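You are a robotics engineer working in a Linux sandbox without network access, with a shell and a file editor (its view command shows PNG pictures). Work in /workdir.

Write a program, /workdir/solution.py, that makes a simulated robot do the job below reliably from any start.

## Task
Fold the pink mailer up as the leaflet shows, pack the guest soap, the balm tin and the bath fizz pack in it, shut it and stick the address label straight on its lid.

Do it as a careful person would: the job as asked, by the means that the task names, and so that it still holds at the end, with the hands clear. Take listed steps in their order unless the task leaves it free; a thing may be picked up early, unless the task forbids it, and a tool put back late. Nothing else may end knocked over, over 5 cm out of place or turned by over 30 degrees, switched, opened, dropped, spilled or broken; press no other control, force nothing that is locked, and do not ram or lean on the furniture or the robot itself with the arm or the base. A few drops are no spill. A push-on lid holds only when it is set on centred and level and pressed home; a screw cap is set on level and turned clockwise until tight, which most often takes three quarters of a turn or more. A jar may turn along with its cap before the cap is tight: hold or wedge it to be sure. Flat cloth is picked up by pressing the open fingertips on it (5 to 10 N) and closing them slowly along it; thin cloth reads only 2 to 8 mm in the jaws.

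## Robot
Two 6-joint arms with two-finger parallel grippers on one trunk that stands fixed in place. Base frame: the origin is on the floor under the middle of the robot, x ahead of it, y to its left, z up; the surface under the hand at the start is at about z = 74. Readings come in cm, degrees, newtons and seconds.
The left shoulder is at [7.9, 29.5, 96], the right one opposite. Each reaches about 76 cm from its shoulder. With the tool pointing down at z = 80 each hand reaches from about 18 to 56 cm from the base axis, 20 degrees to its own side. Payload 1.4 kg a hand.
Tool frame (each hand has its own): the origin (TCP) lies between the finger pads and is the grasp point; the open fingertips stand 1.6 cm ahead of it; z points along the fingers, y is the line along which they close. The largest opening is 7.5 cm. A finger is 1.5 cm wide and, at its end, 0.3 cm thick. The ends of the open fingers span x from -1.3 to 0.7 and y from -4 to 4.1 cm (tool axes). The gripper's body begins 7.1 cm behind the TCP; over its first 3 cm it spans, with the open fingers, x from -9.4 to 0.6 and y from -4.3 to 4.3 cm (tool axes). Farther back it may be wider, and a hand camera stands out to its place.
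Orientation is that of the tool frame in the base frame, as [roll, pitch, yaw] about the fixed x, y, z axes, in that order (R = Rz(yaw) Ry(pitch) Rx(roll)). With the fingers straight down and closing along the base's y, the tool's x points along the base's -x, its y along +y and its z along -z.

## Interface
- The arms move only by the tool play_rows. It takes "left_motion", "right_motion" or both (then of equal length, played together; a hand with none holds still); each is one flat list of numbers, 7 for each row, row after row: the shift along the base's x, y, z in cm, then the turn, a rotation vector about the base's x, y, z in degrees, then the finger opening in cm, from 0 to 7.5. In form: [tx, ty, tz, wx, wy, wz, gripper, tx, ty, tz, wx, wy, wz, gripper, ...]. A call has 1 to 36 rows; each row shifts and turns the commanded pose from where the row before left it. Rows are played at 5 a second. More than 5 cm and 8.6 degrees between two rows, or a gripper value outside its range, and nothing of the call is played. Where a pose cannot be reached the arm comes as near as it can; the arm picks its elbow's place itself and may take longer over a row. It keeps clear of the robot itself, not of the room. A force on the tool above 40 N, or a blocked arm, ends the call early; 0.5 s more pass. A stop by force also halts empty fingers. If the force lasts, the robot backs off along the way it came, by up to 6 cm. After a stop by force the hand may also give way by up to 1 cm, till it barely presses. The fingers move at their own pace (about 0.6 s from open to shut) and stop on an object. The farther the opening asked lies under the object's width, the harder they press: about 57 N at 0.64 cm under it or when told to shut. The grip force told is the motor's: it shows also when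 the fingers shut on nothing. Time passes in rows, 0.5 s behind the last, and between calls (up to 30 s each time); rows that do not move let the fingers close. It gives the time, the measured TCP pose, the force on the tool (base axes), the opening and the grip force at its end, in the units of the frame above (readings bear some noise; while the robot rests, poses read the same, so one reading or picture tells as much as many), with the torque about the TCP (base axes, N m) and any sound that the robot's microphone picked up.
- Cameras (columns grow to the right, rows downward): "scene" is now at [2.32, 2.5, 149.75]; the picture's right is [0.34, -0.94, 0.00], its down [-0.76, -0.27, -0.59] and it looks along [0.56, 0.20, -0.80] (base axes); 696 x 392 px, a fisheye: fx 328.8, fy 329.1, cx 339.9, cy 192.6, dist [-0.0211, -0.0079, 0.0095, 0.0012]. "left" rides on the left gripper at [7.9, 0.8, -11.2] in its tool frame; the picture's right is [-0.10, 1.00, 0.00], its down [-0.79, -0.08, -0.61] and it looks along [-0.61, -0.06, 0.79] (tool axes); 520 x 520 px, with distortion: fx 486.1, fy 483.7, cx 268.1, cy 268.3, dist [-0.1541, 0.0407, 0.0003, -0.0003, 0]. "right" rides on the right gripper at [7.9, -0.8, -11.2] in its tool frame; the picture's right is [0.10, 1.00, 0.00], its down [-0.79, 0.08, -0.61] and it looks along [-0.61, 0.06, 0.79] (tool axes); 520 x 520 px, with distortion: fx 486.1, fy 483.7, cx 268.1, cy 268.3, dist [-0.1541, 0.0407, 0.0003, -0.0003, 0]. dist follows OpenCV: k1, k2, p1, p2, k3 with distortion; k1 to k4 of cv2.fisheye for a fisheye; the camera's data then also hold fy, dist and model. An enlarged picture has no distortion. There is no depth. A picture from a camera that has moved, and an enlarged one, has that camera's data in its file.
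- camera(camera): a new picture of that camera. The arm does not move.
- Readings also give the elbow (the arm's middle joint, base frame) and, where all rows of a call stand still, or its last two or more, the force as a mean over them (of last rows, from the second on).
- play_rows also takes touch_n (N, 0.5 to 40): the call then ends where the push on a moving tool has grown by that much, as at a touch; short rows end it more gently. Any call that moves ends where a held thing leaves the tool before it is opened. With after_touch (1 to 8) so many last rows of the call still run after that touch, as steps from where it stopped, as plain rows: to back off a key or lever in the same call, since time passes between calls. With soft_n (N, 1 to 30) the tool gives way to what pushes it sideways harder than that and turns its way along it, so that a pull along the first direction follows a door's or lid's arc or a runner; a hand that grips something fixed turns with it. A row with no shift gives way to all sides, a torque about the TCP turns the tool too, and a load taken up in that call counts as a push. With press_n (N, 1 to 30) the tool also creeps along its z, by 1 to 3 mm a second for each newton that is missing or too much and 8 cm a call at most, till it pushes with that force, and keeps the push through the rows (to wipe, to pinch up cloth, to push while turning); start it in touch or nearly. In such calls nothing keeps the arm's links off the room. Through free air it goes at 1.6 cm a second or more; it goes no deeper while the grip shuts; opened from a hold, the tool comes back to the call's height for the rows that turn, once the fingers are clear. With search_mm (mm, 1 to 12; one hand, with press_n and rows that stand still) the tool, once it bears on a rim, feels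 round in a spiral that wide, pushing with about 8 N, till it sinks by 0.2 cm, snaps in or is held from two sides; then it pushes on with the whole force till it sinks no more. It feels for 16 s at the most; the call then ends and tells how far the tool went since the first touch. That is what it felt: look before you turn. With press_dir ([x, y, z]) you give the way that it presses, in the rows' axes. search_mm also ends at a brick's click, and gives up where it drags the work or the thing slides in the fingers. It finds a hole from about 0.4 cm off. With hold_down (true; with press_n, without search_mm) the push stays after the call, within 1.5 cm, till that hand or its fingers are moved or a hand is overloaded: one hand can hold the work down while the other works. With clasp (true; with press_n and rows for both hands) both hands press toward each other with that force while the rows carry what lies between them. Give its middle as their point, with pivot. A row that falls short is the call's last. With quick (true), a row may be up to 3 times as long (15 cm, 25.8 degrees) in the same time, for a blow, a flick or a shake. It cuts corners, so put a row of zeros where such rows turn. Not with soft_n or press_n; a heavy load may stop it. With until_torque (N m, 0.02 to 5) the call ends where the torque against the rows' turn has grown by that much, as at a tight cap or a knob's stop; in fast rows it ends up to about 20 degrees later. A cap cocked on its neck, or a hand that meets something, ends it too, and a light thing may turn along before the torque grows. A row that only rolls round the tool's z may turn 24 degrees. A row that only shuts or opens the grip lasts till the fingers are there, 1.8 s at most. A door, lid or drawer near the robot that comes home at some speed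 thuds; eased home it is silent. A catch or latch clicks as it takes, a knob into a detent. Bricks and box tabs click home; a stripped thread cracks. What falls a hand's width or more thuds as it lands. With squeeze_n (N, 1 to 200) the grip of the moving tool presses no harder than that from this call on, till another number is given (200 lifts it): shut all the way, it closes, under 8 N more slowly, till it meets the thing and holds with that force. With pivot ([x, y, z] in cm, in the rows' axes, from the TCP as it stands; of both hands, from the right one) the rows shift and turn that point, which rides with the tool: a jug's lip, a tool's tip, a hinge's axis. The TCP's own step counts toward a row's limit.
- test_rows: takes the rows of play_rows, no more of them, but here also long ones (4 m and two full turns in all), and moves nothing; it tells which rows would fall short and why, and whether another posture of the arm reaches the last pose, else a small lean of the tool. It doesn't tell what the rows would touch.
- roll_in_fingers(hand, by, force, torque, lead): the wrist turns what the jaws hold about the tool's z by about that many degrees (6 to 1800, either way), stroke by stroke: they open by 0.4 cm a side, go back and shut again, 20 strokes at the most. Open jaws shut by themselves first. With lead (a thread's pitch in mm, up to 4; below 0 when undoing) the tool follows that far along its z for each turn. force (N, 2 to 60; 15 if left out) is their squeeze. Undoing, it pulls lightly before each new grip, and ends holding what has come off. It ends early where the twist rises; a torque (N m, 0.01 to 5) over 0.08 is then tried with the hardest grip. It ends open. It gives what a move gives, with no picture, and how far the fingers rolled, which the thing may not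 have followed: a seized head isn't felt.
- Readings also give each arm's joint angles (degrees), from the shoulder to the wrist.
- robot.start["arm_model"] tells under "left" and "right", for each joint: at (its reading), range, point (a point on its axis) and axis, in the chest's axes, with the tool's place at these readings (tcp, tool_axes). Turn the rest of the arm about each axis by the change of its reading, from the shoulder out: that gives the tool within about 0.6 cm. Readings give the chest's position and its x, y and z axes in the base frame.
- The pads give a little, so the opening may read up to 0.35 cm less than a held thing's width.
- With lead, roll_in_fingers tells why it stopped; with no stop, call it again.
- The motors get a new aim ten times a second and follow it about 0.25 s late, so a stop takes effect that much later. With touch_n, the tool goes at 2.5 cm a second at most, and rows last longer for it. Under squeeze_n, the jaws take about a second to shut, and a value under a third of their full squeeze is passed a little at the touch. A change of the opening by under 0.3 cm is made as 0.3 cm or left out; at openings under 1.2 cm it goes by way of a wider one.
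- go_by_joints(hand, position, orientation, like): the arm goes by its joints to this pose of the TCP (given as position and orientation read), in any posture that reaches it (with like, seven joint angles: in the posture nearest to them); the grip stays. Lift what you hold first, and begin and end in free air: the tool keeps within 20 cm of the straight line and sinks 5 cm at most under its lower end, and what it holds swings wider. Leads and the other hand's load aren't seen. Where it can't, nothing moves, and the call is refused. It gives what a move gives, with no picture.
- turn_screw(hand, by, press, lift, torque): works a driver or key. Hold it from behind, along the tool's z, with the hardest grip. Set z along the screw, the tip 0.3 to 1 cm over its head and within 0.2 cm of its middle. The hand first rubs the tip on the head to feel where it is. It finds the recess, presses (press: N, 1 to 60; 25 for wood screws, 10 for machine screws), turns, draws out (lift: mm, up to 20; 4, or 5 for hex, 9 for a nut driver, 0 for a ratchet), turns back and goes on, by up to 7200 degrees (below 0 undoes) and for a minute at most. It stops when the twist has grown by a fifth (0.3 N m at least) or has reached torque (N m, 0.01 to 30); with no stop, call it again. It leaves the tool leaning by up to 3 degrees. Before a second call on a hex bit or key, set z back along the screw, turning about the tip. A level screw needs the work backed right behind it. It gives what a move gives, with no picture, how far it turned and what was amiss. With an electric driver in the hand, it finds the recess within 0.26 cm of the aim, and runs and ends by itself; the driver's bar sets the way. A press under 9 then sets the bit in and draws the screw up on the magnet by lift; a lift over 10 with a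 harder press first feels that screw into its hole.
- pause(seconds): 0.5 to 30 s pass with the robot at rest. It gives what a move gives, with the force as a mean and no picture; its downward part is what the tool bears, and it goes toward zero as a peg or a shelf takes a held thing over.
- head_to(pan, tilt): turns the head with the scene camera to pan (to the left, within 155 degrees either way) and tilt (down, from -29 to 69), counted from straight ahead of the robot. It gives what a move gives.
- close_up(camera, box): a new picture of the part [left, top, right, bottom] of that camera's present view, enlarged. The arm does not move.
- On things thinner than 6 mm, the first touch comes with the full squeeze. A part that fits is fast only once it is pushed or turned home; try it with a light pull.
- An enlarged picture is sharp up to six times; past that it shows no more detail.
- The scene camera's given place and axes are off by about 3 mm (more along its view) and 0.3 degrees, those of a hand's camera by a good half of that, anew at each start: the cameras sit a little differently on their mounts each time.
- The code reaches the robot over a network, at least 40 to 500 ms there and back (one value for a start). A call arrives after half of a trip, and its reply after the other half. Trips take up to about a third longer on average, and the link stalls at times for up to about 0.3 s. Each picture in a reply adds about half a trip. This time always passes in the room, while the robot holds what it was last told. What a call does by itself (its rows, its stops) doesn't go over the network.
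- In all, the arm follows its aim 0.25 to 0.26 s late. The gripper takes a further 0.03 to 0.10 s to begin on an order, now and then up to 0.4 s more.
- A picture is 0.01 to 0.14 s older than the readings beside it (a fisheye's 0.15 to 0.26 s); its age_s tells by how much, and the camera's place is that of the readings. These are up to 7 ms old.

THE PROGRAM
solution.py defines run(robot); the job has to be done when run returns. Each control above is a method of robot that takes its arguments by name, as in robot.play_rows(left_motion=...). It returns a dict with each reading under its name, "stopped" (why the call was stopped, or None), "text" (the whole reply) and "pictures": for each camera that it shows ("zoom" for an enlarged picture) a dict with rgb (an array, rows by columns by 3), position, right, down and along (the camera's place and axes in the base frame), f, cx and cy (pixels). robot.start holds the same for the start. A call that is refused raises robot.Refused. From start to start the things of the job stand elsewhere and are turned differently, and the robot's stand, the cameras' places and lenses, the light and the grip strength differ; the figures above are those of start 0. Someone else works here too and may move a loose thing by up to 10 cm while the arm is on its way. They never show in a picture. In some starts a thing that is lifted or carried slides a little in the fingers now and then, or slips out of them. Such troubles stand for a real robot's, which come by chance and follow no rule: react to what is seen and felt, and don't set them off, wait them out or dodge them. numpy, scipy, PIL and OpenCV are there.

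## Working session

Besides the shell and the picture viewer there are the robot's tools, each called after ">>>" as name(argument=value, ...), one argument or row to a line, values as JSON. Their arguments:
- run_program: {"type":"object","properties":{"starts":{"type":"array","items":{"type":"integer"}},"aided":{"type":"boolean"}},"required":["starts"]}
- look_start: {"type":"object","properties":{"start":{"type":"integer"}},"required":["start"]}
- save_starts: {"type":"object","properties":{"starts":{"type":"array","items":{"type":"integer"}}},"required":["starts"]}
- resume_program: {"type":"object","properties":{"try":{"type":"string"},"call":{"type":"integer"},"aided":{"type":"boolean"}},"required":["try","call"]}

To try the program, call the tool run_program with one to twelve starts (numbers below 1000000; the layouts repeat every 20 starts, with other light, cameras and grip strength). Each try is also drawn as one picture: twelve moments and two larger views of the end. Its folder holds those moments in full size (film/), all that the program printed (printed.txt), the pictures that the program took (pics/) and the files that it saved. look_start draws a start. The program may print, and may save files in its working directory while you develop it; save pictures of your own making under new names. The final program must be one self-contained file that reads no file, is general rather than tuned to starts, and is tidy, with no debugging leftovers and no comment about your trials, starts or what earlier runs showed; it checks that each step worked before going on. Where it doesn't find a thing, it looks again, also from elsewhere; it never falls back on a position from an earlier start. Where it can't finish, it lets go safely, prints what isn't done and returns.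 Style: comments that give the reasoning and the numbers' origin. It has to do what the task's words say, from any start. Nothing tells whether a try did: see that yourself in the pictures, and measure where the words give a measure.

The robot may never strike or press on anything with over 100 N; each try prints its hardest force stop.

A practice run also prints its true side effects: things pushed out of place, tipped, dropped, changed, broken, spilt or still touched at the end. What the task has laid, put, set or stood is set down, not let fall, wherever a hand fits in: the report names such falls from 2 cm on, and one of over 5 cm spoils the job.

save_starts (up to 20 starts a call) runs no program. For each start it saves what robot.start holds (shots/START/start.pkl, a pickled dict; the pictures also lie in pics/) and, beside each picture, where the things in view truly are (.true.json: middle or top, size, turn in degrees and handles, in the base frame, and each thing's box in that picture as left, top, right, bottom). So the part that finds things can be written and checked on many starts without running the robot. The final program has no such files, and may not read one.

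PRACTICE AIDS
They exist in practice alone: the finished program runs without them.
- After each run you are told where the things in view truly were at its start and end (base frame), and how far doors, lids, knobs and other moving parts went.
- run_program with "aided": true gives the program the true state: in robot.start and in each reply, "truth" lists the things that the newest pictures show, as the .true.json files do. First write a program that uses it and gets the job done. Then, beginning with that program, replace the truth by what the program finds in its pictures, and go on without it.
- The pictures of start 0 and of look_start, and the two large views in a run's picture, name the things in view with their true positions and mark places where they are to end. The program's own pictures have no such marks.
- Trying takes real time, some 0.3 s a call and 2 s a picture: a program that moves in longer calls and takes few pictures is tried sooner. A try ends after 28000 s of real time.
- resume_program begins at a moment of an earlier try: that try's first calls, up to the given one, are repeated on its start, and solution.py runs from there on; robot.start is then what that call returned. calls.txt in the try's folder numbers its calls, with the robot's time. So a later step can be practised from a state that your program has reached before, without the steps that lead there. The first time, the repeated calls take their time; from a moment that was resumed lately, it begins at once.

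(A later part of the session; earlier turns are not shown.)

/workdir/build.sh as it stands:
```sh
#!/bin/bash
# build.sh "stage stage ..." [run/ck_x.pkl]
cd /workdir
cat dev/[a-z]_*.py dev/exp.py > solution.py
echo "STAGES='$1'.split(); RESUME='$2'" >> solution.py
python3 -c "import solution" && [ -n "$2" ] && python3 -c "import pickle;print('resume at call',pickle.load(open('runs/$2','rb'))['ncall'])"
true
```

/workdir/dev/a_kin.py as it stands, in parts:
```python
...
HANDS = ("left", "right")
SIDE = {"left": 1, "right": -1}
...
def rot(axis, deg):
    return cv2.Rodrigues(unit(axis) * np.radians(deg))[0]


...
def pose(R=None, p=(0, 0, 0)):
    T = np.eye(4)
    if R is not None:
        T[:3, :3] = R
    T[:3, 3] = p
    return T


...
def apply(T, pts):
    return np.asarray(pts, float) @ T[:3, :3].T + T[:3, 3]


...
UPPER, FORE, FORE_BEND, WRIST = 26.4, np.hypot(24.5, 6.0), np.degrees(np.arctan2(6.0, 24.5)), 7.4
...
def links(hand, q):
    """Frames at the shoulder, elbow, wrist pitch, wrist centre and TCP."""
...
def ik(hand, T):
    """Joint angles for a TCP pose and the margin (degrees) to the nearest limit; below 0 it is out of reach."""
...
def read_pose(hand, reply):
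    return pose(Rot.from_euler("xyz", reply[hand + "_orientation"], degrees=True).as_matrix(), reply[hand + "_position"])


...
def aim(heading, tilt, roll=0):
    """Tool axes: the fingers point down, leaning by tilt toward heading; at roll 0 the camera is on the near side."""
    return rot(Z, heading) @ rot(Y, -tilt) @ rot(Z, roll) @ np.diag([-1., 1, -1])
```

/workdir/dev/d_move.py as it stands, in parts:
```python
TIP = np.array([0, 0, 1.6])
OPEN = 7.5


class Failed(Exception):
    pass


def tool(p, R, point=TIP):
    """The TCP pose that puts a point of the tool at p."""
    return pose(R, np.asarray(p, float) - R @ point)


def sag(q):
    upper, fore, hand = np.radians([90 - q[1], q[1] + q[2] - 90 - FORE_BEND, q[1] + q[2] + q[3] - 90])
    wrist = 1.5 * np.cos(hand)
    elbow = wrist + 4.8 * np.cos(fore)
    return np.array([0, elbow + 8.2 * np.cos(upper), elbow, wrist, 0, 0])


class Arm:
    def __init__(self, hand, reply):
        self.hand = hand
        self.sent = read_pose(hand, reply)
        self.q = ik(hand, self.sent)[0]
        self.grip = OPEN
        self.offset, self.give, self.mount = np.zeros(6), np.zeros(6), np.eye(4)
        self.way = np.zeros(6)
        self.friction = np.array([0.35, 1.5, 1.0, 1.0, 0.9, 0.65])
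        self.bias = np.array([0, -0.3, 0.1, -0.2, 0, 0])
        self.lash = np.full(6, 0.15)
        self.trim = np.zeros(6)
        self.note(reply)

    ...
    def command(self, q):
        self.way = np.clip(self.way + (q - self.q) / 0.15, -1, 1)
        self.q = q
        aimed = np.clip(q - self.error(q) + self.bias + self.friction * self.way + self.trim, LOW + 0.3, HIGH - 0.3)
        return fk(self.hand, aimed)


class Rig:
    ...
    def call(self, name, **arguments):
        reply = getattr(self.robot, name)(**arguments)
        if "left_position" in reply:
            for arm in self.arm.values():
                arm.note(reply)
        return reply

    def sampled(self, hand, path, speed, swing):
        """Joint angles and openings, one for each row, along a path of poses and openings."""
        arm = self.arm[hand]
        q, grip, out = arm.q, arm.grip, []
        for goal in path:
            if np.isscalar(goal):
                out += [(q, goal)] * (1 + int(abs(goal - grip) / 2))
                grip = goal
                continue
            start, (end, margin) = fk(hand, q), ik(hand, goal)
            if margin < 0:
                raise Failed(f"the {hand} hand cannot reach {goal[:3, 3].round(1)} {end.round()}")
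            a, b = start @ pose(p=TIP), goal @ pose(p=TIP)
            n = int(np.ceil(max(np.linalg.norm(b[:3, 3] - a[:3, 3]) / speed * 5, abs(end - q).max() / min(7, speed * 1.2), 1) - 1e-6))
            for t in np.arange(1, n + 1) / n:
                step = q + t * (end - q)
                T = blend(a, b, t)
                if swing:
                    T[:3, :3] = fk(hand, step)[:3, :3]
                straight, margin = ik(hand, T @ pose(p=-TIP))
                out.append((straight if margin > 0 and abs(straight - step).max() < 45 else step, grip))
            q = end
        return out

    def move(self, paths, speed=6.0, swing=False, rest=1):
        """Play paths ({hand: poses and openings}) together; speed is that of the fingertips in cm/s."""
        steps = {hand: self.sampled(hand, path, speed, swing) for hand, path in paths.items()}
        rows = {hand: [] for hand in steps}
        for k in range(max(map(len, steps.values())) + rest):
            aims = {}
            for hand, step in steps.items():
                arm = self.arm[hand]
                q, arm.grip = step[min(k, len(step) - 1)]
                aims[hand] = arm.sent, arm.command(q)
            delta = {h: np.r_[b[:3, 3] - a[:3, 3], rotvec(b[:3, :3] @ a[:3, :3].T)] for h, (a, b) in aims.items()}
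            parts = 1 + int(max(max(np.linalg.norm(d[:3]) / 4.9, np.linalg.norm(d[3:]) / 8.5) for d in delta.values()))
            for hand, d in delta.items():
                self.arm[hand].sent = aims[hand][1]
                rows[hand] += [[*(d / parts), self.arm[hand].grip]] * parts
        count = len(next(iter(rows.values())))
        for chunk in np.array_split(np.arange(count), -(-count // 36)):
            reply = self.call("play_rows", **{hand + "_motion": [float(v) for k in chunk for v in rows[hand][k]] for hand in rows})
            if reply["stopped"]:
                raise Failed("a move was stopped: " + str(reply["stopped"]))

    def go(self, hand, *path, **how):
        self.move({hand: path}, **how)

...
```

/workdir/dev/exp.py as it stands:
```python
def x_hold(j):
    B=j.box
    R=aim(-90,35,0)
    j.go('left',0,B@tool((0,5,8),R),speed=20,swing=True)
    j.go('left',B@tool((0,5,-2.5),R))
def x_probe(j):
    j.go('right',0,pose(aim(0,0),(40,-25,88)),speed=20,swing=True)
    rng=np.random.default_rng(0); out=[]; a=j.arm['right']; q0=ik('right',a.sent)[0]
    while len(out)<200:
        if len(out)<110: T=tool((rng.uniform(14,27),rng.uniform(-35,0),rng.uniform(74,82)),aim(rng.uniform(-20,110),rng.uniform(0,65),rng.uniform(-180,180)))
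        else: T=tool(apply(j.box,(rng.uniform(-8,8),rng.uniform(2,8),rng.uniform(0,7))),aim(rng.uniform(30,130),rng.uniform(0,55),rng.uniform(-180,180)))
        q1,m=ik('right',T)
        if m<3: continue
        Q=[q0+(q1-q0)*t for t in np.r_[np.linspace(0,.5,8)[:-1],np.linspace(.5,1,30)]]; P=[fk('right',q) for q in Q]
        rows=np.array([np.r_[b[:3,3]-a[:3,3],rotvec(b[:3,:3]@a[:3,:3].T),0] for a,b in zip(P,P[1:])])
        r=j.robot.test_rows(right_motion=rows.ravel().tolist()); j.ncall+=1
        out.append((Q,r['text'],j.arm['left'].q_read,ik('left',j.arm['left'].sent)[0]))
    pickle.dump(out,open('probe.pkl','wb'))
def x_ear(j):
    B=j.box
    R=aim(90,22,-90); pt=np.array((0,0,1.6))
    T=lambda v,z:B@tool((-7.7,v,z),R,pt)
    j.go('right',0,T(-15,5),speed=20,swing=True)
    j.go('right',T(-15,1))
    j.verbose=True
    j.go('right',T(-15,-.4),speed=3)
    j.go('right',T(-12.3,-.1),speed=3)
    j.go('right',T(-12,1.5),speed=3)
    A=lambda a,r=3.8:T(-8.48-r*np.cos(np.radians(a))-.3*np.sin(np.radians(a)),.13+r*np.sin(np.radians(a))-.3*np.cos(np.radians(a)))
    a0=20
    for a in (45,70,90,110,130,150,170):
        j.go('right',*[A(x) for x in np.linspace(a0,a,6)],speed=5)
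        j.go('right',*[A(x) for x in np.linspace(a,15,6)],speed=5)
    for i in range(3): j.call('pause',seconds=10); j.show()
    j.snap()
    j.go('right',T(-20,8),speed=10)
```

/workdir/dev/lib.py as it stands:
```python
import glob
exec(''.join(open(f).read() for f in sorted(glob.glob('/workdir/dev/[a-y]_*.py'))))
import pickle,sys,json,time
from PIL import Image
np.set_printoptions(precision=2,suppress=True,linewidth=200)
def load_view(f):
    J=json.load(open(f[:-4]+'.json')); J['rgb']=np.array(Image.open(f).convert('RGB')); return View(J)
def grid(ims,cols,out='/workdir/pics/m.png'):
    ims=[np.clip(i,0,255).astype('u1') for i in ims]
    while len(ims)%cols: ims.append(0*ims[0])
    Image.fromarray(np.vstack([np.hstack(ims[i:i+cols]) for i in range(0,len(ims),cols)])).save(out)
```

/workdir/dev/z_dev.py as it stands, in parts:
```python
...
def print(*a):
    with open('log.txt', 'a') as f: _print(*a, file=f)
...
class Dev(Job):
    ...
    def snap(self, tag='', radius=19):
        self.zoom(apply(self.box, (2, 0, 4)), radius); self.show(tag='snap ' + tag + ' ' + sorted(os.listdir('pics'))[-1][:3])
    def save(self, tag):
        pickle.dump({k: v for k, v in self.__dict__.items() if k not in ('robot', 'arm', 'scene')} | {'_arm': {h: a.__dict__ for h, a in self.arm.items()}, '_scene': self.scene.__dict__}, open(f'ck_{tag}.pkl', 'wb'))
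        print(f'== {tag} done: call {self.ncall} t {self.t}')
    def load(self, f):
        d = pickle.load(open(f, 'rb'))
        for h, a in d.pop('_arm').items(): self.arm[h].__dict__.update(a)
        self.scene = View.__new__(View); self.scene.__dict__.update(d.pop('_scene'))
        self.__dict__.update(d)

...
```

```bash
cd /workdir; cat > dev/t4.py <<'EOF'
from lib import *
import re,collections
o=pickle.load(open('/workdir/runs/008_start17/probe.pkl','rb'))
C=collections.Counter(); D=[]
for Q,t,ql,qs in o:
    m=re.search(r'\(row (\d+): ([^;]*);',t)
    C[m and m[2]]+=1
    D.append((Q,int(m[1]) if m else None,m and m[2],ql,qs))
print(C)
def body(h,q,g=0):
    L=links(h,q); T=L[4]; w=g/2+2.6
    J5=L[2]@pose(p=(WRIST,0,0))
    return dict(j4=(np.array([L[2][:3,3]]),0),wr=(np.array([L[3][:3,3]]),0),j5=(apply(J5,[(0,0,7)]),0),cam=(apply(T,[(8.7,0,-12.2)]),0),
      rail=(apply(T,[(x,y,z) for x in(-9.4,-4.4,.6) for y in(-4.3,0,4.3) for z in(-7.1,-9)]),0), fore=(np.linspace(L[1][:3,3],L[2][:3,3],6)[:-1],0))
def dbox(p): return np.linalg.norm(np.maximum(np.maximum(p-[15.5,43,89.3],[-15,-43,87.3]-p),0),axis=-1).min()
print(list(body('right',D[0][0][0])))
R=[]
for Q,k,why,ql,qs in D:
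    if why and 'body' in why:
        q=(Q[k]+Q[k-1])/2; b=body('right',q); R.append(np.r_[[dbox(p) for p,_ in b.values()],q[2:4],b['j4'][0][0],b['wr'][0][0]])
R=np.array(R); print(R[np.argsort(R[:,0])][::2].round(1))
print('ok min',np.min([[dbox(p) for p,_ in body('right',q).values()] for Q,k,why,ql,qs in D[:110] for q in Q[:k]],0))
pickle.dump(D,open('/workdir/dev/probe.pkl','wb'))
EOF
python3 dev/t4.py
```

```text
Counter({None: 73, "the arm would meet the robot's body": 65, 'the arm would meet the other arm': 62})
['j4', 'wr', 'j5', 'cam', 'rail', 'fore']
[[  4.6   5.    8.6   3.6   9.7   7.6 137.6   9.9  19.7  -8.1  91.1  19.1  -9.2  83.8]
 [  8.1   2.1   6.    8.4   4.3  12.6 145.4 -13.9  15.7  -9.   97.4  17.   -6.2  90.7]
 [  9.2   2.1   4.4  11.9   3.5  13.4 140.4  23.7  17.2  -7.6  98.3  16.7  -8.4  91. ]
 [ 10.4   5.    9.7   7.3   0.7  14.7 153.2 -11.4  17.1 -13.9  99.6  18.9 -11.2  92.9]
 [ 11.2   9.9  15.3   2.4   9.   14.6 145.3 -27.4  21.1 -12.7  99.   24.4  -8.9  93.6]
 [ 11.6   5.1   7.5   6.5   2.7  15.1 127.9  24.3  18.8  -3.2 100.4  18.9  -2.9  93.1]
 [ 11.9  15.4  20.8   7.6  11.4  12.9 144.2 -33.5  27.3 -21.4  90.8  30.5 -20.1  84.2]
 [ 12.5  10.4  16.6   1.9   9.   14.  142.6  14.2  27.  -42.1  94.1  25.9 -41.4  86.8]
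 [ 12.7   7.   12.9   1.1   1.4  16.2 160.6  12.9  20.4 -23.3 101.   21.1 -23.   93.6]
 [ 12.8  10.1  16.9   4.5   6.6  13.  140.5  27.2  28.3 -37.6  87.5  24.  -36.2  81.7]
 [ 13.1   7.3  13.    0.2   1.3  16.7 163.3   9.3  18.8 -23.8 102.   20.3 -23.   94.8]
 [ 13.4  12.4  17.8   1.2   9.4  15.9 139.9 -15.2  24.2 -12.7  99.5  27.3  -9.8  93.4]
 [ 13.9   8.2  12.4   1.2   3.2  17.4 135.4   1.   17.7  -6.6 103.   19.3  -3.4  96.5]
 [ 14.3   8.4  13.6   0.    1.8  16.4 146.4  38.2  26.  -40.4  99.   23.4 -39.1  92.2]
 [ 14.5   7.8  12.7   2.8   0.3  16.5 139.4  46.4  23.7 -48.  100.2  21.5 -45.8  93.5]
 [ 14.5   9.3  14.1   4.1   0.2  18.  147.1   1.9  19.  -13.4 103.4  21.  -10.8  96.8]
 [ 14.8   9.3  14.2   0.    0.   18.1 150.8   8.8  19.7 -16.3 103.5  21.4 -14.6  96.5]
 [ 14.9   8.3  11.8  13.1   0.   18.  144.5  25.2  20.2 -12.9 103.4  20.5 -12.6  96. ]
 [ 15.    8.1  10.7   0.    0.   18.4 135.2  22.6  18.1  -7.1 104.1  18.6  -6.   96.8]
 [ 15.3  10.8  15.3   0.    6.9  17.4 131.   24.1  25.   -8.9 101.3  25.3  -8.7  93.9]
 [ 15.4   8.5  11.8  14.3   0.   18.8 152.5  20.3  17.5 -16.  104.5  18.4 -14.9  97.3]
 [ 15.5  10.3  14.6   0.    4.3  18.1 136.4  21.5  23.  -10.6 102.9  23.6  -9.9  95.5]
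 [ 15.7  13.4  19.8   0.5   5.3  17.9 147.9   0.6  25.3 -20.9 101.7  27.7 -19.7  94.8]
 [ 16.   14.   19.3   1.9   7.6  17.5 130.8   7.   27.4 -10.9 100.   29.   -9.4  92.9]
 [ 16.2  12.9  19.8   0.    7.6  18.  150.3  11.8  26.4 -29.6 101.2  27.5 -29.6  93.9]
 [ 16.6   9.3  10.9   3.8   0.   19.8 133.4  29.8  16.6  -6.2 105.9  17.   -5.4  98.5]
 [ 16.7  10.3  13.4   3.3   0.   19.4 135.4  29.2  21.   -9.3 105.1  21.4  -8.8  97.7]
 [ 17.1   9.9  11.6   9.6   0.   20.1 123.5  27.9  15.5  -1.7 106.4  16.   -0.2  99.2]
 [ 17.3  10.   11.7  14.3   0.   20.4 141.3  29.6  16.3 -10.3 106.5  16.8  -9.4  99.2]
 [ 17.6  10.7  13.6   3.3   0.   20.6 146.9  27.2  17.8 -14.4 106.7  18.7 -13.3  99.5]
 [ 18.   12.8  18.7   0.4   5.1  19.2 142.2  34.6  28.6 -37.3 101.5  27.3 -36.8  94.3]
 [ 21.   15.4  21.1   5.8   6.6  21.9 142.7  39.1  27.7 -30.  106.4  27.4 -30.   99. ]
 [ 22.4  16.3  21.1   7.4   5.4  23.7 143.1  40.1  22.8 -38.2 110.5  24.  -38.7 103.2]]
ok min [5.03 1.87 4.5  0.   0.   7.9 ]
```

```bash
cd /workdir; cat > dev/t4.py <<'EOF'
from lib import *
D=pickle.load(open('/workdir/dev/probe.pkl','rb'))
def body(h,q,g=0):
    L=links(h,q); T=L[4]; w=g/2+2.6
    J5=L[2]@pose(p=(WRIST,0,0))
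    return dict(j4=np.array([L[2][:3,3]]),wr=np.array([L[3][:3,3],apply(L[3],(0,0,4))]),j5=apply(J5,[(0,0,6),(-3,0,6)]),cam=apply(T,[(8.7,0,-12.2)]),
      rail=apply(T,[(x,y,z) for x in(-9.4,-7,-4.4,-2,.6) for y in(-4.3,-2,0,2,4.3) for z in(-7.1,-9)]), fore=np.linspace(L[1][:3,3],L[2][:3,3],6)[:-1],
      fing=apply(T,[(x+.0,0,z) for z in (1.6,0,-2,-4) for x in np.linspace(.6,-.6+z-1.6,4)]))
S=5;im=np.full((50*S*2,30*S*2*3,3),255,'u1')
for Q,k,why,ql,qs in D[:110]:
    for i,q in enumerate(Q[:k]):
        b=body('right',q)
        for c,n in enumerate(('cam','rail','wr')):
            p=b[n][b[n][:,0].argmin()]
            cv2.circle(im,(int(c*300+(p[0]-0)*10),int((115-p[2])*10)),3 if k and i==k-1 else 1,(255,0,0) if k and i==k-1 else (0,150,0),-1) if p[0]<30 else 0
for z in range(70,115,5): cv2.putText(im,str(z),(0,(115-z)*10),0,.4,(0,0,0))
for c in range(3):
  for x in range(5,30,5): cv2.putText(im,str(x),(c*300+x*10,490),0,.4,(0,0,0))
Image.fromarray(im).save('/workdir/pics/m.png')
from scipy.spatial.distance import cdist
names=list(body('right',D[0][0][0]))
def dm(q,ql):
    a,b=body('right',q),body('left',ql); return np.array([[cdist(a[m],b[n]).min() for n in names] for m in names])
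for use in (0,1):
  M=np.array([dm((Q[k]+Q[k-1])/2,(ql,qs)[use]) for Q,k,why,ql,qs in D if why and 'other' in why])
  f=lambda r:(M-r[:,None]-r[None]).min((1,2))
  r0=np.array([4,3.5,4,2,1,3,.7]);r=least_squares(lambda r:np.r_[f(r),(r-r0)*.1],r0).x
  print(names,r,f(r).std())
import collections
print(collections.Counter(tuple(sorted(names[i] for i in np.unravel_index(m.argmin(),m.shape))) for m in M-r[:,None]-r[None]))
EOF
python3 dev/t4.py
```

```text
['j4', 'wr', 'j5', 'cam', 'rail', 'fore', 'fing'] [4.06 2.49 3.47 1.24 0.43 3.   0.3 ] 0.5445411214998638
['j4', 'wr', 'j5', 'cam', 'rail', 'fore', 'fing'] [ 5.13  2.07  3.6  -0.43  0.38  3.    0.02] 0.5256377360230797
Counter({('j5', 'rail'): 39, ('rail', 'rail'): 7, ('j4', 'j5'): 5, ('j5', 'j5'): 5, ('fing', 'rail'): 4, ('cam', 'j5'): 1, ('rail', 'wr'): 1})
```

View /workdir/pics/m.png

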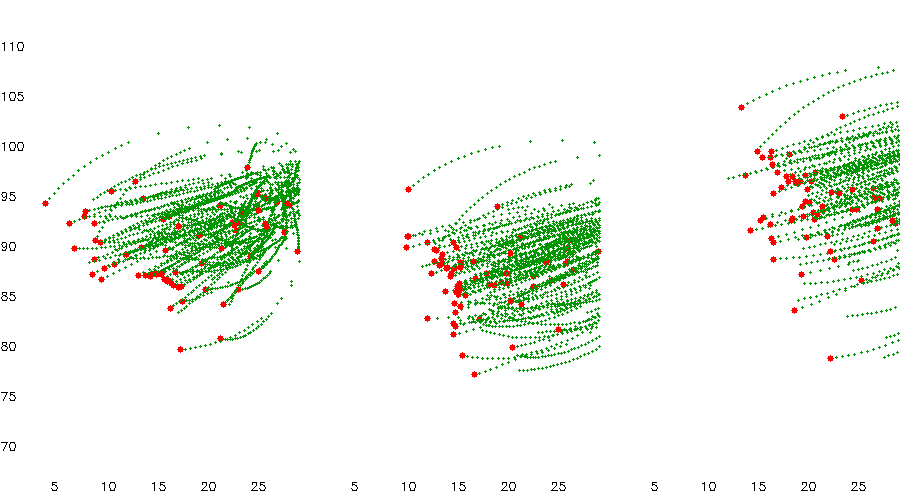

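```bash
cd /workdir
python3 - <<'EOF'
s=open('dev/exp.py').read()
s=s[:s.index('def x_probe')]+s[s.index('def x_ear'):]
s+='''
def x_front(j):
    B=j.box
    R=aim(0,15,90); pt=np.array((0,0,1.6))
    T=lambda u,z:B@tool((u,-6.5,z),rot(X,25)@R,pt)
    j.verbose=False
    j.go('right',0,T(-12.3,8),speed=20,swing=True)
    j.go('right',T(-12.3,1))
    j.verbose=True
    j.go('right',T(-12.3,-.2),speed=3)
    j.go('right',T(-9.5,.1),speed=3)
    j.go('right',T(-9.3,1.7),speed=3)
    A=lambda a,r=3.8:T(-5.65-r*np.cos(np.radians(a))-.3*np.sin(np.radians(a)),.33+r*np.sin(np.radians(a))-.3*np.cos(np.radians(a)))
    for a in (45,90,110,130,150):
        j.go('right',*[A(x) for x in np.linspace(25,a,6)],speed=5)
        if a==130: j.snap()
        j.go('right',*[A(x) for x in np.linspace(a,25,6)],speed=5)
    j.snap()
    j.go('right',T(-12,9),speed=10)
'''
open('dev/exp.py','w').write(s)
s=open('dev/d_move.py').read()
s=s.replace('''            if reply["stopped"]:
''','''            if reply["stopped"] or "out of reach" in reply["text"]:
''')
open('dev/d_move.py','w').write(s)
EOF
./build.sh "calibrate x_hold x_ear"
```

```text
(no output)
```

>>> run_program(
  starts=[5],
  aided=true,
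)

```text
start 5: the program ran to its end; ended at 180 s after 57 calls; force stops 0; side effects: gift box is still touched; picture: runs/009_start5/film.png
truly, at the start (base frame, cm): pink mailer middle [40.2, -1.0, 74.1], turned -87.0 degrees; guest soap middle [48.1, 23.7, 75.9], turned -64.0 degrees; pink mailer inside top [40.6, -1.0, 74.3], turned -87.0 degrees; balm tin middle [55.1, 27.2, 75.8], turned -64.0 degrees; bath fizz pack middle [62.1, 30.6, 76.0], turned -64.0 degrees; pink mailer right front ear middle [32.6, -12.3, 74.1], turned to -0.0 degrees (shut 90.0, open 0.0); pink mailer front wall middle [32.0, -1.4, 74.1], turned to 0.0 degrees (shut 90.0, open 0.0); pink mailer right outer wall middle [40.7, -12.5, 74.1], turned to -0.0 degrees (shut 90.0, open 0.0); pink mailer right wall top middle [40.9, -15.5, 74.1], turned to 0.0 degrees (shut 90.0, open 0.0); pink mailer right inner wall middle [41.0, -18.4, 74.1], turned to 0.0 degrees (shut 90.0, open 0.0); pink mailer left front ear middle [31.6, 9.6, 74.1], turned to -0.0 degrees (shut 90.0, open 0.0); pink mailer right back ear middle [48.9, -11.6, 74.1], turned to 0.0 degrees (shut 90.0, open 0.0); pink mailer left outer wall middle [39.7, 10.5, 74.1], turned to -0.0 degrees (shut 90.0, open 0.0); pink mailer back wall middle [48.5, -0.7, 74.1], turned to -0.0 degrees (shut 90.0, open 0.0); pink mailer left wall top middle [39.6, 13.5, 74.1], turned to 0.0 degrees (shut 90.0, open 0.0); pink mailer left inner wall middle [39.5, 16.4, 74.1], turned to 0.0 degrees (shut 90.0, open 0.0)
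truly, at the end (base frame, cm): pink mailer middle [41.2, -2.6, 74.1], turned -88.0 degrees; guest soap middle [48.1, 23.7, 75.9], turned -64.0 degrees; pink mailer inside top [41.6, -2.6, 74.3], turned -88.0 degrees; address label middle [48.3, -43.4, 81.5], turned -80.0 degrees; pink mailer left outer wall middle [40.7, 8.9, 74.2], turned to 0.0 degrees (shut 90.0, open 0.0); pink mailer left wall top middle [40.6, 11.9, 74.2], turned to -0.0 degrees (shut 90.0, open 0.0); pink mailer left front ear middle [32.5, 8.0, 74.2], turned to 0.0 degrees (shut 90.0, open 0.0); pink mailer left back ear middle [48.9, 8.7, 74.2], turned to 0.0 degrees (shut 90.0, open 0.0); pink mailer front wall middle [32.9, -2.9, 74.2], turned to 0.0 degrees (shut 90.0, open 0.0); pink mailer back wall middle [49.5, -2.3, 74.1], turned to 0.0 degrees (shut 90.0, open 0.0); pink mailer left inner wall middle [40.4, 14.8, 74.2], turned to -0.0 degrees (shut 90.0, open 0.0); pink mailer right front ear middle [33.5, -13.9, 74.2], turned to 0.0 degrees (shut 90.0, open 0.0); pink mailer right inner wall middle [41.9, -20.0, 74.2], turned to -0.0 degrees (shut 90.0, open 0.0); pink mailer right wall top middle [41.8, -17.1, 74.2], turned to -0.0 degrees (shut 90.0, open 0.0); pink mailer right outer wall middle [41.6, -14.1, 74.2], turned to 0.0 degrees (shut 90.0, open 0.0); pink mailer left lid wing middle [57.3, 7.7, 74.2], turned to 0.0 degrees (shut 90.0, open 0.0)
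truly, parts that move: pink mailer right front ear turns from 90 (shut) to 0 (open) degrees: -0 at the start, -0.1 to -0 on the way, 0 at the end; pink mailer front wall turns from 90 (shut) to 0 (open) degrees: 0 at the start, 0 to 0 on the way, 0 at the end; pink mailer right outer wall turns from 90 (shut) to 0 (open) degrees: -0 at the start, -0 to 0.1 on the way, 0 at the end; pink mailer right wall top turns from 90 (shut) to 0 (open) degrees: 0 at the start, 0 to 0 on the way, -0 at the end; pink mailer right inner wall turns from 90 (shut) to 0 (open) degrees: 0 at the start, 0 to 0 on the way, -0 at the end; pink mailer left front ear turns from 90 (shut) to 0 (open) degrees: -0 at the start, -0 to -0 on the way, 0 at the end; pink mailer right back ear turns from 90 (shut) to 0 (open) degrees: 0 at the start, 0 to 0 on the way, 0 at the end; pink mailer left outer wall turns from 90 (shut) to 0 (open) degrees: -0 at the start, -0 to -0 on the way, 0 at the end
```

```bash
cd /workdir; ./L 1 1 500 26; ./build.sh "x_front" 009_start5/ck_x_hold.pkl
```

```text
runs/009_start5
right True 208 [  19.   30.  100.   33.   25. -105.]
== calibrate done: call 31 t 82.8
== x_hold done: call 33 t 92.3
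36 r[ -8.1 -15. 0.2] e[-0.4 0. 0.6] box[ 0.4 -1.1 0.1] -1/0
37 r[ -8.2 -14.7 0.2] e[-0.5 -2.4 0.3] box[ 0.4 -1.1 0.1] -1/0
38 r[ -7.6 -12.5 1.5] e[ 0.1 -0.5 -0. ] box[ 0.4 -1.1 0.1] -1/0
39 r[ -7.4 -11.7 2.6] e[ 0.3 -0.4 0. ] box[ 0.4 -1.1 0.1] -1/0
40 r[ -7.9 -12.4 0.6] e[-0.2 -0.2 -0.2] box[ 0.4 -1.1 0.1] -1/0
41 r[ -7.5 -10.2 3.6] e[ 0.2 -0.2 0. ] box[ 0.4 -1.1 0.1] -1/0
42 r[ -8. -12.2 0.7] e[-0.3 0. -0.1] box[ 0.4 -1.1 0.1] -1/0
43 r[-7.5 -8.9 4.1] e[ 0.2 -0.1 0.2] box[ 0.4 -1.2 0.1] -1/0
44 r[ -8. -12.2 0.7] e[-0.3 0. -0.1] box[ 0.4 -1.2 0.1] -1/0
45 r[-7.6 -7.4 3.7] e[ 0.1 0. -0.1] box[ 0.5 -1.2 0.1] -1/0
46 r[ -8.1 -12.2 0.6] e[-0.4 0.1 -0.2] box[ 0.5 -1.2 0.1] -1/0
47 r[-7.6 -6.2 3.1] e[ 0.1 0.1 -0.1] box[ 0.5 -1.3 0.1] -1/0
48 r[ -8.2 -12.1 0.6] e[-0.5 0.2 -0.2] box[ 0.5 -1.3 0.1] -1/0
49 r[-7.7 -5.3 2.2] e[ 0. -0. -0.1] box[ 0.5 -1.3 0.1] -1/0
50 r[ -8. -12.3 0.7] e[-0.3 -0.1 -0.2] box[ 0.5 -1.3 0.1] -1/0
51 r[-7.5 -4.8 1.1] e[ 0.2 -0. 0. ] box[ 0.5 -1.3 0.1] -1/0
52 r[ -7.9 -12.3 0.7] e[-0.2 -0.1 -0.2] box[ 0.5 -1.4 0.1] -1/0
53 box[ 0.5 -1.4 0.1] -1/0
54 box[ 0.5 -1.4 0.1] -1/0
55 box[ 0.6 -1.5 0.1] -1/0
56 snap 078 box[ 0.6 -1.5 0.1] -1/0
57 r[ -7.7 -20.1 8.2] e[ 0. -0.1 0.2] box[ 0.6 -1.5 0.1] -1/0
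== x_ear done: call 57 t 180.3
resume at call 33
```

```bash
cd /workdir; cat >> dev/a_kin.py <<'EOF'


def jacobian(hand, q, point):
    """Shift (m) of a point of the tool and the tool's turn, for each radian of each joint."""
    T1, T2, T3, T4, T = links(hand, q)
    axes = [Z, T1[:3, 1], T2[:3, 1], T3[:3, 1], T3[:3, 2], T4[:3, 2]]
    origins = [np.array([6, 30 * SIDE[hand], 96])] + [F[:3, 3] for F in (T1, T2, T3, T4, T4)]
    return np.array([np.r_[np.cross(a, apply(T, point) - o) / 100, a] for a, o in zip(axes, origins)]).T
EOF
cat > dev/t5.py <<'EOF'
from lib import *
log=pickle.load(open('/workdir/runs/004_start2/log.pkl','rb'))
for hh in HANDS:
    A=[];B=[];G=[]
    for h,C,r,a,b in log:
        if h!=hh: continue
        q=ik(h,read_pose(h,r))[0]; A.append(np.radians(ik(h,C)[0]-q)); B.append(jacobian(h,q,(0,0,0)).T@np.r_[r[h+'_wrist_force'],r[h+'_wrist_torque']]); G.append(sag(q))
    A,B,G=map(np.array,(A,B,G))
    for j in range(6):
        c=np.polyfit(A[:,j],B[:,j],1); print(hh,j,c,(np.polyval(c,A[:,j])-B[:,j]).std().round(2))
EOF
python3 dev/t5.py
```

```text
left 0 [-26.87  -0.04] 0.59
left 1 [17.57  0.48] 1.24
left 2 [-145.39    0.64] 1.25
left 3 [59.81 -0.16] 1.78
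left 4 [-4.75 -0.  ] 0.23
left 5 [-2.01  0.08] 0.29
right 0 [-28.92   0.32] 0.47
right 1 [21.13  0.39] 0.86
right 2 [-136.52    0.43] 0.8
right 3 [49.33  0.69] 1.49
right 4 [-3.48  0.12] 0.18
right 5 [-12.95   0.1 ] 0.21
```

```bash
cd /workdir; cat > dev/t5.py <<'EOF'
from lib import *
log=pickle.load(open('/workdir/runs/004_start2/log.pkl','rb'))
for hh in HANDS:
    D=[]
    for h,C,r,a,b in log:
        if h!=hh: continue
        q=ik(h,read_pose(h,r))[0]; D.append((np.radians(ik(h,C)[0]-q),jacobian(h,q,(0,0,0)),np.r_[r[h+'_wrist_force'],r[h+'_wrist_torque']]))
    for d in D[:6]: print(np.degrees(d[0]),d[2],d[1].T@d[2])
    def res(x):
        return np.array([np.linalg.solve(J@J.T+np.diag([x[6]**2]*3+[x[7]**2]*3),J@(-x[:6]*l))-w for l,J,w in D])*[1,1,1,10,10,10]
    f=least_squares(lambda x:res(x).ravel(),[80,80,80,10,10,10,.01,.3]); print(f.x,res(f.x).std(0))
EOF
python3 dev/t5.py
```

```text
[-0.16  1.55  0.9  -1.3   0.9  -0.74] [ 1.    0.5   5.2   0.08  0.14 -0.09] [ 0.46 -2.53 -1.91 -0.81  0.14 -0.07]
[ 0.59 -2.03 -1.3   1.34 -1.25  0.8 ] [-0.1  -1.4  -4.6  -0.01 -0.09  0.11] [-0.43  2.07  1.33  0.35  0.08 -0.09]
[-0.53 -0.62  1.02 -1.11  1.24 -0.98] [ 3.6  -3.4   0.6   0.07  0.18 -0.11] [-0.05 -0.77 -1.85 -0.99 -0.1  -0.06]
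[ 0.5   1.23 -0.87  0.75 -1.33  0.58] [-8.7   2.9   0.5   0.06 -0.11  0.08] [-1.51  0.89  2.97  1.93 -0.48  0.03]
[-0.48  1.2  -0.59  0.51  1.29 -0.95] [-8.2   9.4  -0.9  -0.1  -0.01 -0.1 ] [0.26 1.71 3.94 2.8  0.01 0.59]
[-0.4  -2.46  1.15  0.82 -1.28  0.82] [ 7.1  -5.6  -1.2  -0.01 -0.14  0.08] [ 0.46 -0.43 -2.47 -2.21  0.26  0.31]
[24.61 21.76 38.97  4.46  7.19  6.77  0.    0.92] [5.75 4.46 1.74 1.04 1.45 0.46]
[ 0.42  1.3  -1.03  1.16 -0.81  0.64] [-4.9  -4.8  -1.3   0.12 -0.08  0.1 ] [ 0.16  0.69  2.08  1.51 -0.02 -0.35]
[-0.25  1.56  1.11 -1.79  0.73 -0.65] [-0.3   2.1   3.9  -0.13  0.14 -0.11] [ 0.85 -1.87 -1.42 -0.42  0.29  0.16]
[ 0.22  1.47 -1.03  1.5  -0.78 -0.77] [-5.5  -5.9  -1.1   0.18 -0.05 -0.06] [-0.2   0.95  2.29  1.78  0.16  0.4 ]
[-0.33 -1.72  1.04 -1.59 -0.91  0.66] [ 7.6   5.4  -0.2  -0.04  0.16  0.06] [-0.47 -0.55 -2.85 -1.98 -0.11  0.34]
[-0.43  1.15 -0.54  0.79  0.88 -0.71] [-8.2  -4.9  -1.    0.01 -0.18 -0.13] [ 0.21  0.98  2.85  2.1  -0.    0.46]
[-0.28  1.4  -0.99  0.91  0.71  0.61] [-10.5   -4.6   -0.9   -0.04  -0.13   0.06] [ 1.05  1.48  3.57  2.63  0.19 -0.2 ]
[22.79 22.1  60.06 10.15 10.04  8.7   0.    1.13] [4.81 2.89 1.46 1.18 1.58 0.68]
```

```bash
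cd /workdir; cat > dev/t5.py <<'EOF'
from lib import *
log=pickle.load(open('/workdir/runs/004_start2/log.pkl','rb'))
for hh in HANDS:
    D=[]
    for h,C,r,a,b in log:
        if h!=hh: continue
        q=ik(h,read_pose(h,r))[0]; D.append((np.radians(ik(h,C)[0]-q),jacobian(h,q,(0,0,0)),np.r_[r[h+'_wrist_force'],r[h+'_wrist_torque']]))
    def res(x):
        return np.array([np.linalg.pinv(J[:3].T)@(-x[:6]*l)-w[:3] for l,J,w in D])
    f=least_squares(lambda x:res(x).ravel(),[80,80,80,10,10,10]); print(f.x,res(f.x).std(0))
    def res(x):
        return np.array([np.linalg.solve(J[3:,3:].T,-x*l[3:])-w[3:] for l,J,w in D])
    f=least_squares(lambda x:res(x).ravel(),[10,10,10]); print(f.x,res(f.x).std(0))
EOF
python3 dev/t5.py
```

```text
[ 29.95  37.22 194.7   35.9   -5.03 419.43] [3.8  3.02 2.38]
[4.96 5.86 3.46] [0.03 0.03 0.03]
[  3.95  12.76 208.93   8.11 -51.13 240.68] [2.81 1.76 1.47]
[5.75 6.07 6.43] [0.02 0.03 0.04]
```

```bash
cd /workdir; cat > dev/t5.py <<'EOF'
from lib import *
log=pickle.load(open('/workdir/runs/004_start2/log.pkl','rb'))
for hh in HANDS:
  for pt in ((-4.4,0,-16.63),(-4.4,0,-20),(-4.4,0,-24)):
    D=[]
    for h,C,r,a,b in log:
        if h!=hh: continue
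        q=ik(h,read_pose(h,r))[0]; D.append((np.radians(ik(h,C)[0]-q),jacobian(h,q,pt),np.r_[r[h+'_wrist_force'],r[h+'_wrist_torque']]))
    def res(x):
        return np.array([np.linalg.solve(J[:3,:3].T,-x*l[:3])-w[:3] for l,J,w in D])
    f=least_squares(lambda x:res(x).ravel(),[80,80,80]); print(pt,f.x,res(f.x).std(0))
EOF
python3 dev/t5.py
```

```text
(-4.4, 0, -16.63) [43.78 41.35 51.91] [2.25 1.94 1.75]
(-4.4, 0, -20) [44.26 44.36 44.53] [2.09 1.76 1.4 ]
(-4.4, 0, -24) [45.03 47.19 34.68] [1.95 1.59 1.02]
(-4.4, 0, -16.63) [37.91 31.58 62.27] [1.72 0.99 1.17]
(-4.4, 0, -20) [36.29 37.23 52.18] [1.64 1.   0.97]
(-4.4, 0, -24) [34.15 43.33 39.61] [1.63 1.1  0.86]
```

```bash
cd /workdir; python3 - <<'EOF'
s=open('dev/d_move.py').read()
s=s.replace('''OPEN = 7.5
''','''OPEN = 7.5
STIFFNESS = np.radians([80, 80, 80, 10, 10, 10])


class Push:
    def __init__(self, force=(0, 0, 0)):
        self.force = np.array(force, float)
''')
s=s.replace('''        self.trim = np.zeros(6)
''','''        self.push = np.zeros(3)
''')
s=s.replace('''        self.way = np.clip(self.way + (q - self.q) / 0.15, -1, 1)
''','''        self.way = np.clip(self.way * (0.5 if self.push.any() else 1) + (q - self.q) / 0.15, -1, 1)
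        spring = jacobian(self.hand, q, TIP)[:3].T @ self.push / STIFFNESS
''').replace('+ self.trim,','+ spring,')
s=s.replace('''q, grip, out = arm.q, arm.grip, []
        for goal in path:
''','''q, grip, push, out = arm.q, arm.grip, arm.push, []
        for goal in path:
            if isinstance(goal, Push):
                out += [(q, grip, push + t * (goal.force - push)) for t in (0.25, 0.5, 0.75, 1)]
                push = goal.force
                continue
''').replace('[(q, goal)]','[(q, goal, push)]').replace('else step, grip))','else step, grip, push))').replace('q, arm.grip = step','q, arm.grip, arm.push = step')
open('dev/d_move.py','w').write(s)
s=open('dev/exp.py').read()
s=s.replace('''    j.go('left',B@tool((0,5,-2.5),R))
''','''    j.verbose=True
    for tilt,f in ((0,10),(20,10),(45,10),(35,12)):
        R=aim(-90,tilt,0); z=.26+.6*np.sin(np.radians(tilt)); print(tilt)
        j.go('left',Push(),B@tool((0,5,3),R),B@tool((0,5,z),R))
        j.go('left',Push(-f*Z/2))
        j.go('left',Push(-f*Z))
    m=j.truth['pink mailer']; j.box[:2,3]+=np.array(m['centre'][:2])-[40.2,-1.0]
    j.verbose=False
''').replace('range(3): j.call','range(1): j.call')
open('dev/exp.py','w').write(s)
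EOF
./build.sh "x_hold x_ear x_front" 009_start5/ck_calibrate.pkl
```

```text
resume at call 31
```

>>> resume_program(
  try="009_start5",
  call=31,
  aided=true,
)

```text
start 5: the program ran to its end; ended at 227 s after 53 calls; force stops 0; side effects: gift box is still touched; picture: runs/010_start5/film.png
truly, at the start (base frame, cm): pink mailer middle [40.2, -1.0, 74.1], turned -87.0 degrees; guest soap middle [48.1, 23.7, 75.9], turned -64.0 degrees; pink mailer inside top [40.6, -1.0, 74.3], turned -87.0 degrees; balm tin middle [55.1, 27.2, 75.8], turned -64.0 degrees; bath fizz pack middle [62.1, 30.6, 76.0], turned -64.0 degrees; pink mailer right front ear middle [32.6, -12.3, 74.1], turned to -0.0 degrees (shut 90.0, open 0.0); pink mailer front wall middle [32.0, -1.4, 74.1], turned to 0.0 degrees (shut 90.0, open 0.0); pink mailer right outer wall middle [40.7, -12.5, 74.1], turned to -0.0 degrees (shut 90.0, open 0.0); pink mailer right wall top middle [40.9, -15.5, 74.1], turned to 0.0 degrees (shut 90.0, open 0.0); pink mailer right inner wall middle [41.0, -18.4, 74.1], turned to 0.0 degrees (shut 90.0, open 0.0); pink mailer left front ear middle [31.6, 9.6, 74.1], turned to -0.0 degrees (shut 90.0, open 0.0); pink mailer right back ear middle [48.9, -11.6, 74.1], turned to 0.0 degrees (shut 90.0, open 0.0); pink mailer left outer wall middle [39.7, 10.5, 74.1], turned to -0.0 degrees (shut 90.0, open 0.0); pink mailer back wall middle [48.5, -0.7, 74.1], turned to -0.0 degrees (shut 90.0, open 0.0); pink mailer left wall top middle [39.6, 13.5, 74.1], turned to 0.0 degrees (shut 90.0, open 0.0); pink mailer left inner wall middle [39.5, 16.4, 74.1], turned to 0.0 degrees (shut 90.0, open 0.0)
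truly, at the end (base frame, cm): pink mailer middle [40.2, -1.0, 74.1], turned -88.0 degrees; guest soap middle [48.1, 23.7, 75.9], turned -64.0 degrees; pink mailer inside top [40.6, -1.0, 74.3], turned -88.0 degrees; balm tin middle [55.1, 27.2, 75.8], turned -64.0 degrees; bath fizz pack middle [62.1, 30.6, 76.0], turned -64.0 degrees; address label middle [48.3, -43.4, 81.5], turned -80.0 degrees; pink mailer left outer wall middle [39.8, 10.5, 74.2], turned to 0.0 degrees (shut 90.0, open 0.0); pink mailer left wall top middle [39.7, 13.5, 74.2], turned to -0.0 degrees (shut 90.0, open 0.0); pink mailer left front ear middle [31.7, 9.7, 74.2], turned to 0.0 degrees (shut 90.0, open 0.0); pink mailer left back ear middle [48.0, 10.2, 74.2], turned to 0.0 degrees (shut 90.0, open 0.0); pink mailer front wall middle [31.9, -1.3, 74.2], turned to 0.0 degrees (shut 90.0, open 0.0); pink mailer back wall middle [48.5, -0.7, 74.1], turned to -0.0 degrees (shut 90.0, open 0.0); pink mailer left inner wall middle [39.6, 16.4, 74.2], turned to -0.0 degrees (shut 90.0, open 0.0); pink mailer left lid wing middle [56.4, 9.1, 74.2], turned to 0.0 degrees (shut 90.0, open 0.0); pink mailer lid middle [56.6, -0.5, 74.1], turned to -0.0 degrees (shut 90.0, open 0.0); pink mailer right inner wall middle [40.8, -18.4, 74.1], turned to 0.0 degrees (shut 90.0, open 0.0)
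truly, parts that move: pink mailer right front ear turns from 90 (shut) to 0 (open) degrees: -0 at the start, -0 to -0 on the way, -0 at the end; pink mailer front wall turns from 90 (shut) to 0 (open) degrees: 0 at the start, 0 to 0 on the way, 0 at the end; pink mailer right outer wall turns from 90 (shut) to 0 (open) degrees: -0 at the start, -0 to -0 on the way, -0 at the end; pink mailer right wall top turns from 90 (shut) to 0 (open) degrees: 0 at the start, 0 to 0 on the way, -0 at the end; pink mailer right inner wall turns from 90 (shut) to 0 (open) degrees: 0 at the start, 0 to 0 on the way, 0 at the end; pink mailer left front ear turns from 90 (shut) to 0 (open) degrees: -0 at the start, -0 to -0 on the way, 0 at the end; pink mailer right back ear turns from 90 (shut) to 0 (open) degrees: 0 at the start, 0 to 0 on the way, 0 at the end; pink mailer left outer wall turns from 90 (shut) to 0 (open) degrees: -0 at the start, -0 to -0 on the way, 0 at the end
```

```bash
cd /workdir; ./L 3 3 440
```

```text
runs/010_start5
0
33 l[-0.2 5.1 0.4] e[-0.2 0.1 0.2] box[-0.4 0.2 0.1] 0/0
34 l[-0.3 5.1 0.2] e[-0.3 0.1 -0. ] box[-0.4 0.2 0.1] 0/0
35 l[-0.4 5.1 0.2] e[-0.4 0.1 -0.1] box[-0.4 0.2 0.1] 0/0
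20
36 l[-0.2 5.2 0.6] e[-0.2 0.2 0.1] box[-0.4 0.2 0.1] 0/0
37 l[-0.3 5.2 0.4] e[-0.3 0.2 -0.1] box[-0.4 0.2 0.1] 0/0
38 l[-0.3 5.3 0.3] e[-0.3 0.3 -0.1] box[-0.4 0.2 0.1] 0/0
45
39 l[-0.2 5.1 0.8] e[-0.2 0.1 0.1] box[-0.3 0.1 0.2] 0/0
40 l[-0.3 5.2 0.6] e[-0.3 0.2 -0.1] box[-0.3 0.1 0.1] 0/0
41 l[-0.3 5.3 0.5] e[-0.3 0.3 -0.2] box[-0.3 0.1 0.1] 0/0
35
42 l[-0.4 5.1 0.7] e[-0.4 0.1 0.1] box[-0.3 0.1 0.1] 0/0
43 l[-0.5 5.3 0.5] e[-0.5 0.3 -0.1] box[-0.3 0.1 0.1] 0/0
44 l[-0.5 5.5 0.4] e[-0.5 0.5 -0.2] box[-0.3 0.1 0.1] 0/0
== x_hold done: call 44 t 117.4
47 r[ -8. -15.1 0. ] e[-0.3 -0.1 0.4] box[-0.4 0.2 0.1] 0/0
48 r[ -8.2 -14.8 0. ] e[-0.5 -2.5 0.1] box[-0.4 0.2 0.1] 0/0
49 r[ -7.4 -12.6 1.5] e[ 0.3 -0.6 -0. ] box[-0.5 0.3 0.1] -1/0
50 r[ -7.3 -12. 2.5] e[ 0.4 -0.7 -0.1] box[-0.5 0.3 0.1] -1/0
51 r[ -8. -12.5 0.5] e[-0.3 -0.2 -0.3] box[-0.5 0.3 0.1] -1/0
52 r[ -7.5 -10.2 3.7] e[ 0.2 -0.1 0.1] box[-0.5 0.3 0.1] -1/0
53 r[ -8.1 -12.3 0.6] e[-0.4 -0.1 -0.2] box[-0.5 0.3 0.1] -1/0
54 r[-7.6 -8.8 4. ] e[0.1 0. 0.1] box[-0.5 0.3 0.1] -1/0
55 r[ -8. -12.2 0.6] e[-0.3 0. -0.3] box[-0.5 0.3 0.1] -1/0
56 r[-7.6 -7.7 3.6] e[ 0.1 -0.2 -0.2] box[-0.5 0.3 0.1] -1/0
57 r[ -8. -12.3 0.7] e[-0.3 -0. -0.1] box[-0.5 0.3 0.1] -1/0
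58 r[-7.6 -6.4 3.2] e[ 0.1 -0.1 -0. ] box[-0.5 0.3 0.1] -1/0
59 r[ -8. -12.3 0.6] e[-0.3 -0. -0.2] box[-0.5 0.3 0.1] -1/0
60 r[-7.6 -5.3 2.3] e[ 0.1 0. -0. ] box[-0.5 0.3 0.1] -1/0
61 r[ -8. -12.3 0.6] e[-0.3 -0.1 -0.3] box[-0.5 0.3 0.1] -1/0
62 r[-7.7 -4.8 1. ] e[ 0. -0. -0.1] box[-0.5 0.3 0.1] -1/0
63 r[ -8. -12.3 0.6] e[-0.3 -0.1 -0.3] box[-0.5 0.3 0.1] -1/0
64 box[-0.5 0.3 0.1] -1/0
65 snap 089 box[-0.5 0.3 0.1] -1/0
66 r[ -7.5 -20. 8.1] e[0.2 0. 0.1] box[-0.5 0.3 0.1] -1/0
== x_ear done: call 66 t 183.5
69 r[-12.6 -6.6 0.4] e[-0.3 -0.1 0.6] box[-0.5 0.3 0.1] -1/0
70 r[-12.5 -6.7 0.3] e[-3. -0.2 0.2] box[-0.5 0.3 0.1] -1/0
71 r[-10.1 -6.1 1.8] e[-0.8 0.4 0.1] box[-0.5 0.3 0.1] -1/0
72 r[-8.7 -5.8 3.1] e[-0.2 0.7 0.2] box[-0.5 0.3 0.1] -1/0
73 r[-9.4 -6.8 1.3] e[-0.2 -0.3 -0.3] box[-0.5 0.3 0.1] -1/0
74 r[-6. -6.5 4.1] e[-0. 0. -0.1] box[-0.5 0.3 0.1] -1/0
75 r[-9.7 -6.9 1.2] e[-0.5 -0.4 -0.4] box[-0.5 0.3 0.1] -1/0
76 r[-4.6 -6.4 3.9] e[-0. 0.1 -0.1] box[-0.5 0.3 0.1] -1/0
77 r[-9.4 -6.9 1.3] e[-0.2 -0.4 -0.4] box[-0.5 0.3 0.1] -1/0
78 r[-3.4 -6.2 3.4] e[0.1 0.3 0. ] box[-0.5 0.3 0.1] -1/0
79 snap 106 box[-0.5 0.3 0.1] -1/0
80 r[-9.3 -6.8 1.4] e[-0.1 -0.3 -0.3] box[-0.5 0.3 0.1] -1/0
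81 r[-2.7 -6.5 2.3] e[-0.2 0. -0.2] box[-0.5 0.3 0.1] -1/0
82 r[-9.8 -7. 1.3] e[-0.6 -0.5 -0.4] box[-0.5 0.3 0.1] -1/0
83 snap 110 box[-0.5 0.3 0.1] -1/0
84 r[-11.5 -6.2 9.7] e[0.5 0.3 0.7] box[-0.5 0.3 0.1] -1/0
== x_front done: call 84 t 227.3
```

```bash
cd /workdir; python3 - <<'EOF'
s=open('dev/d_move.py').read()
s=s.replace('''        self.way = np.clip(self.way * (0.5 if self.push.any() else 1) + (q - self.q) / 0.15, -1, 1)
''','''        self.way = 0.5 * self.way if self.push.any() else np.clip(self.way + (q - self.q) / 0.15, -1, 1)
''')
open('dev/d_move.py','w').write(s)
EOF
cat > dev/exp.py <<'EOF'
def flap(j,hand,hinge,out,length,R,angles,r=3.8):
    B=j.box; hinge=np.array(hinge,float); out=np.array(out,float); o=B[:3,:3]@out
    T=lambda d,z:B@tool(hinge+d*out+z*Z,R)
    j.verbose=False
    j.go(hand,0,T(length+1.1,7),speed=20,swing=True)
    j.go(hand,T(length+1.1,1))
    j.verbose=True
    j.go(hand,T(length+1.1,-.3),speed=3)
    j.go(hand,Push(-5*o),T(length,0),speed=3)
    j.go(hand,T(length,.7),speed=1)
    j.go(hand,T(length,1.4),speed=1)
    j.go(hand,T(length,2.8),speed=1.5)
    A=lambda a:T(r*np.cos(np.radians(a))+.3*np.sin(np.radians(a)),.13+r*np.sin(np.radians(a))-.3*np.cos(np.radians(a)))
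    j.go(hand,T(length-1.5,3.6),Push(),A(40),speed=3)
    for a in angles:
        j.go(hand,*[A(x) for x in np.linspace(25,a,6)],speed=5)
        j.go(hand,*[A(x) for x in np.linspace(a,25,6)],T(6,2),speed=5)
    j.call('pause',seconds=10)
    j.go(hand,T(9,3),T(9,9),speed=10)
    j.snap()
def x_ear(j):
    flap(j,'right',(-7.7,-8.48,0),-Y,5.3,aim(90,0,-90),(70,90,110,130,150))
def x_front(j):
    flap(j,'right',(-5.65,-5,0),-X,5.4,rot(X,25)@aim(0,0,90),(70,90,110,130))
def x_side(j):
    flap(j,'right',(0,-8.83,0),-Y,11.2,aim(90,0,-90),())
EOF
./build.sh "x_ear" 010_start5/ck_x_hold.pkl
```

```text
resume at call 44
```

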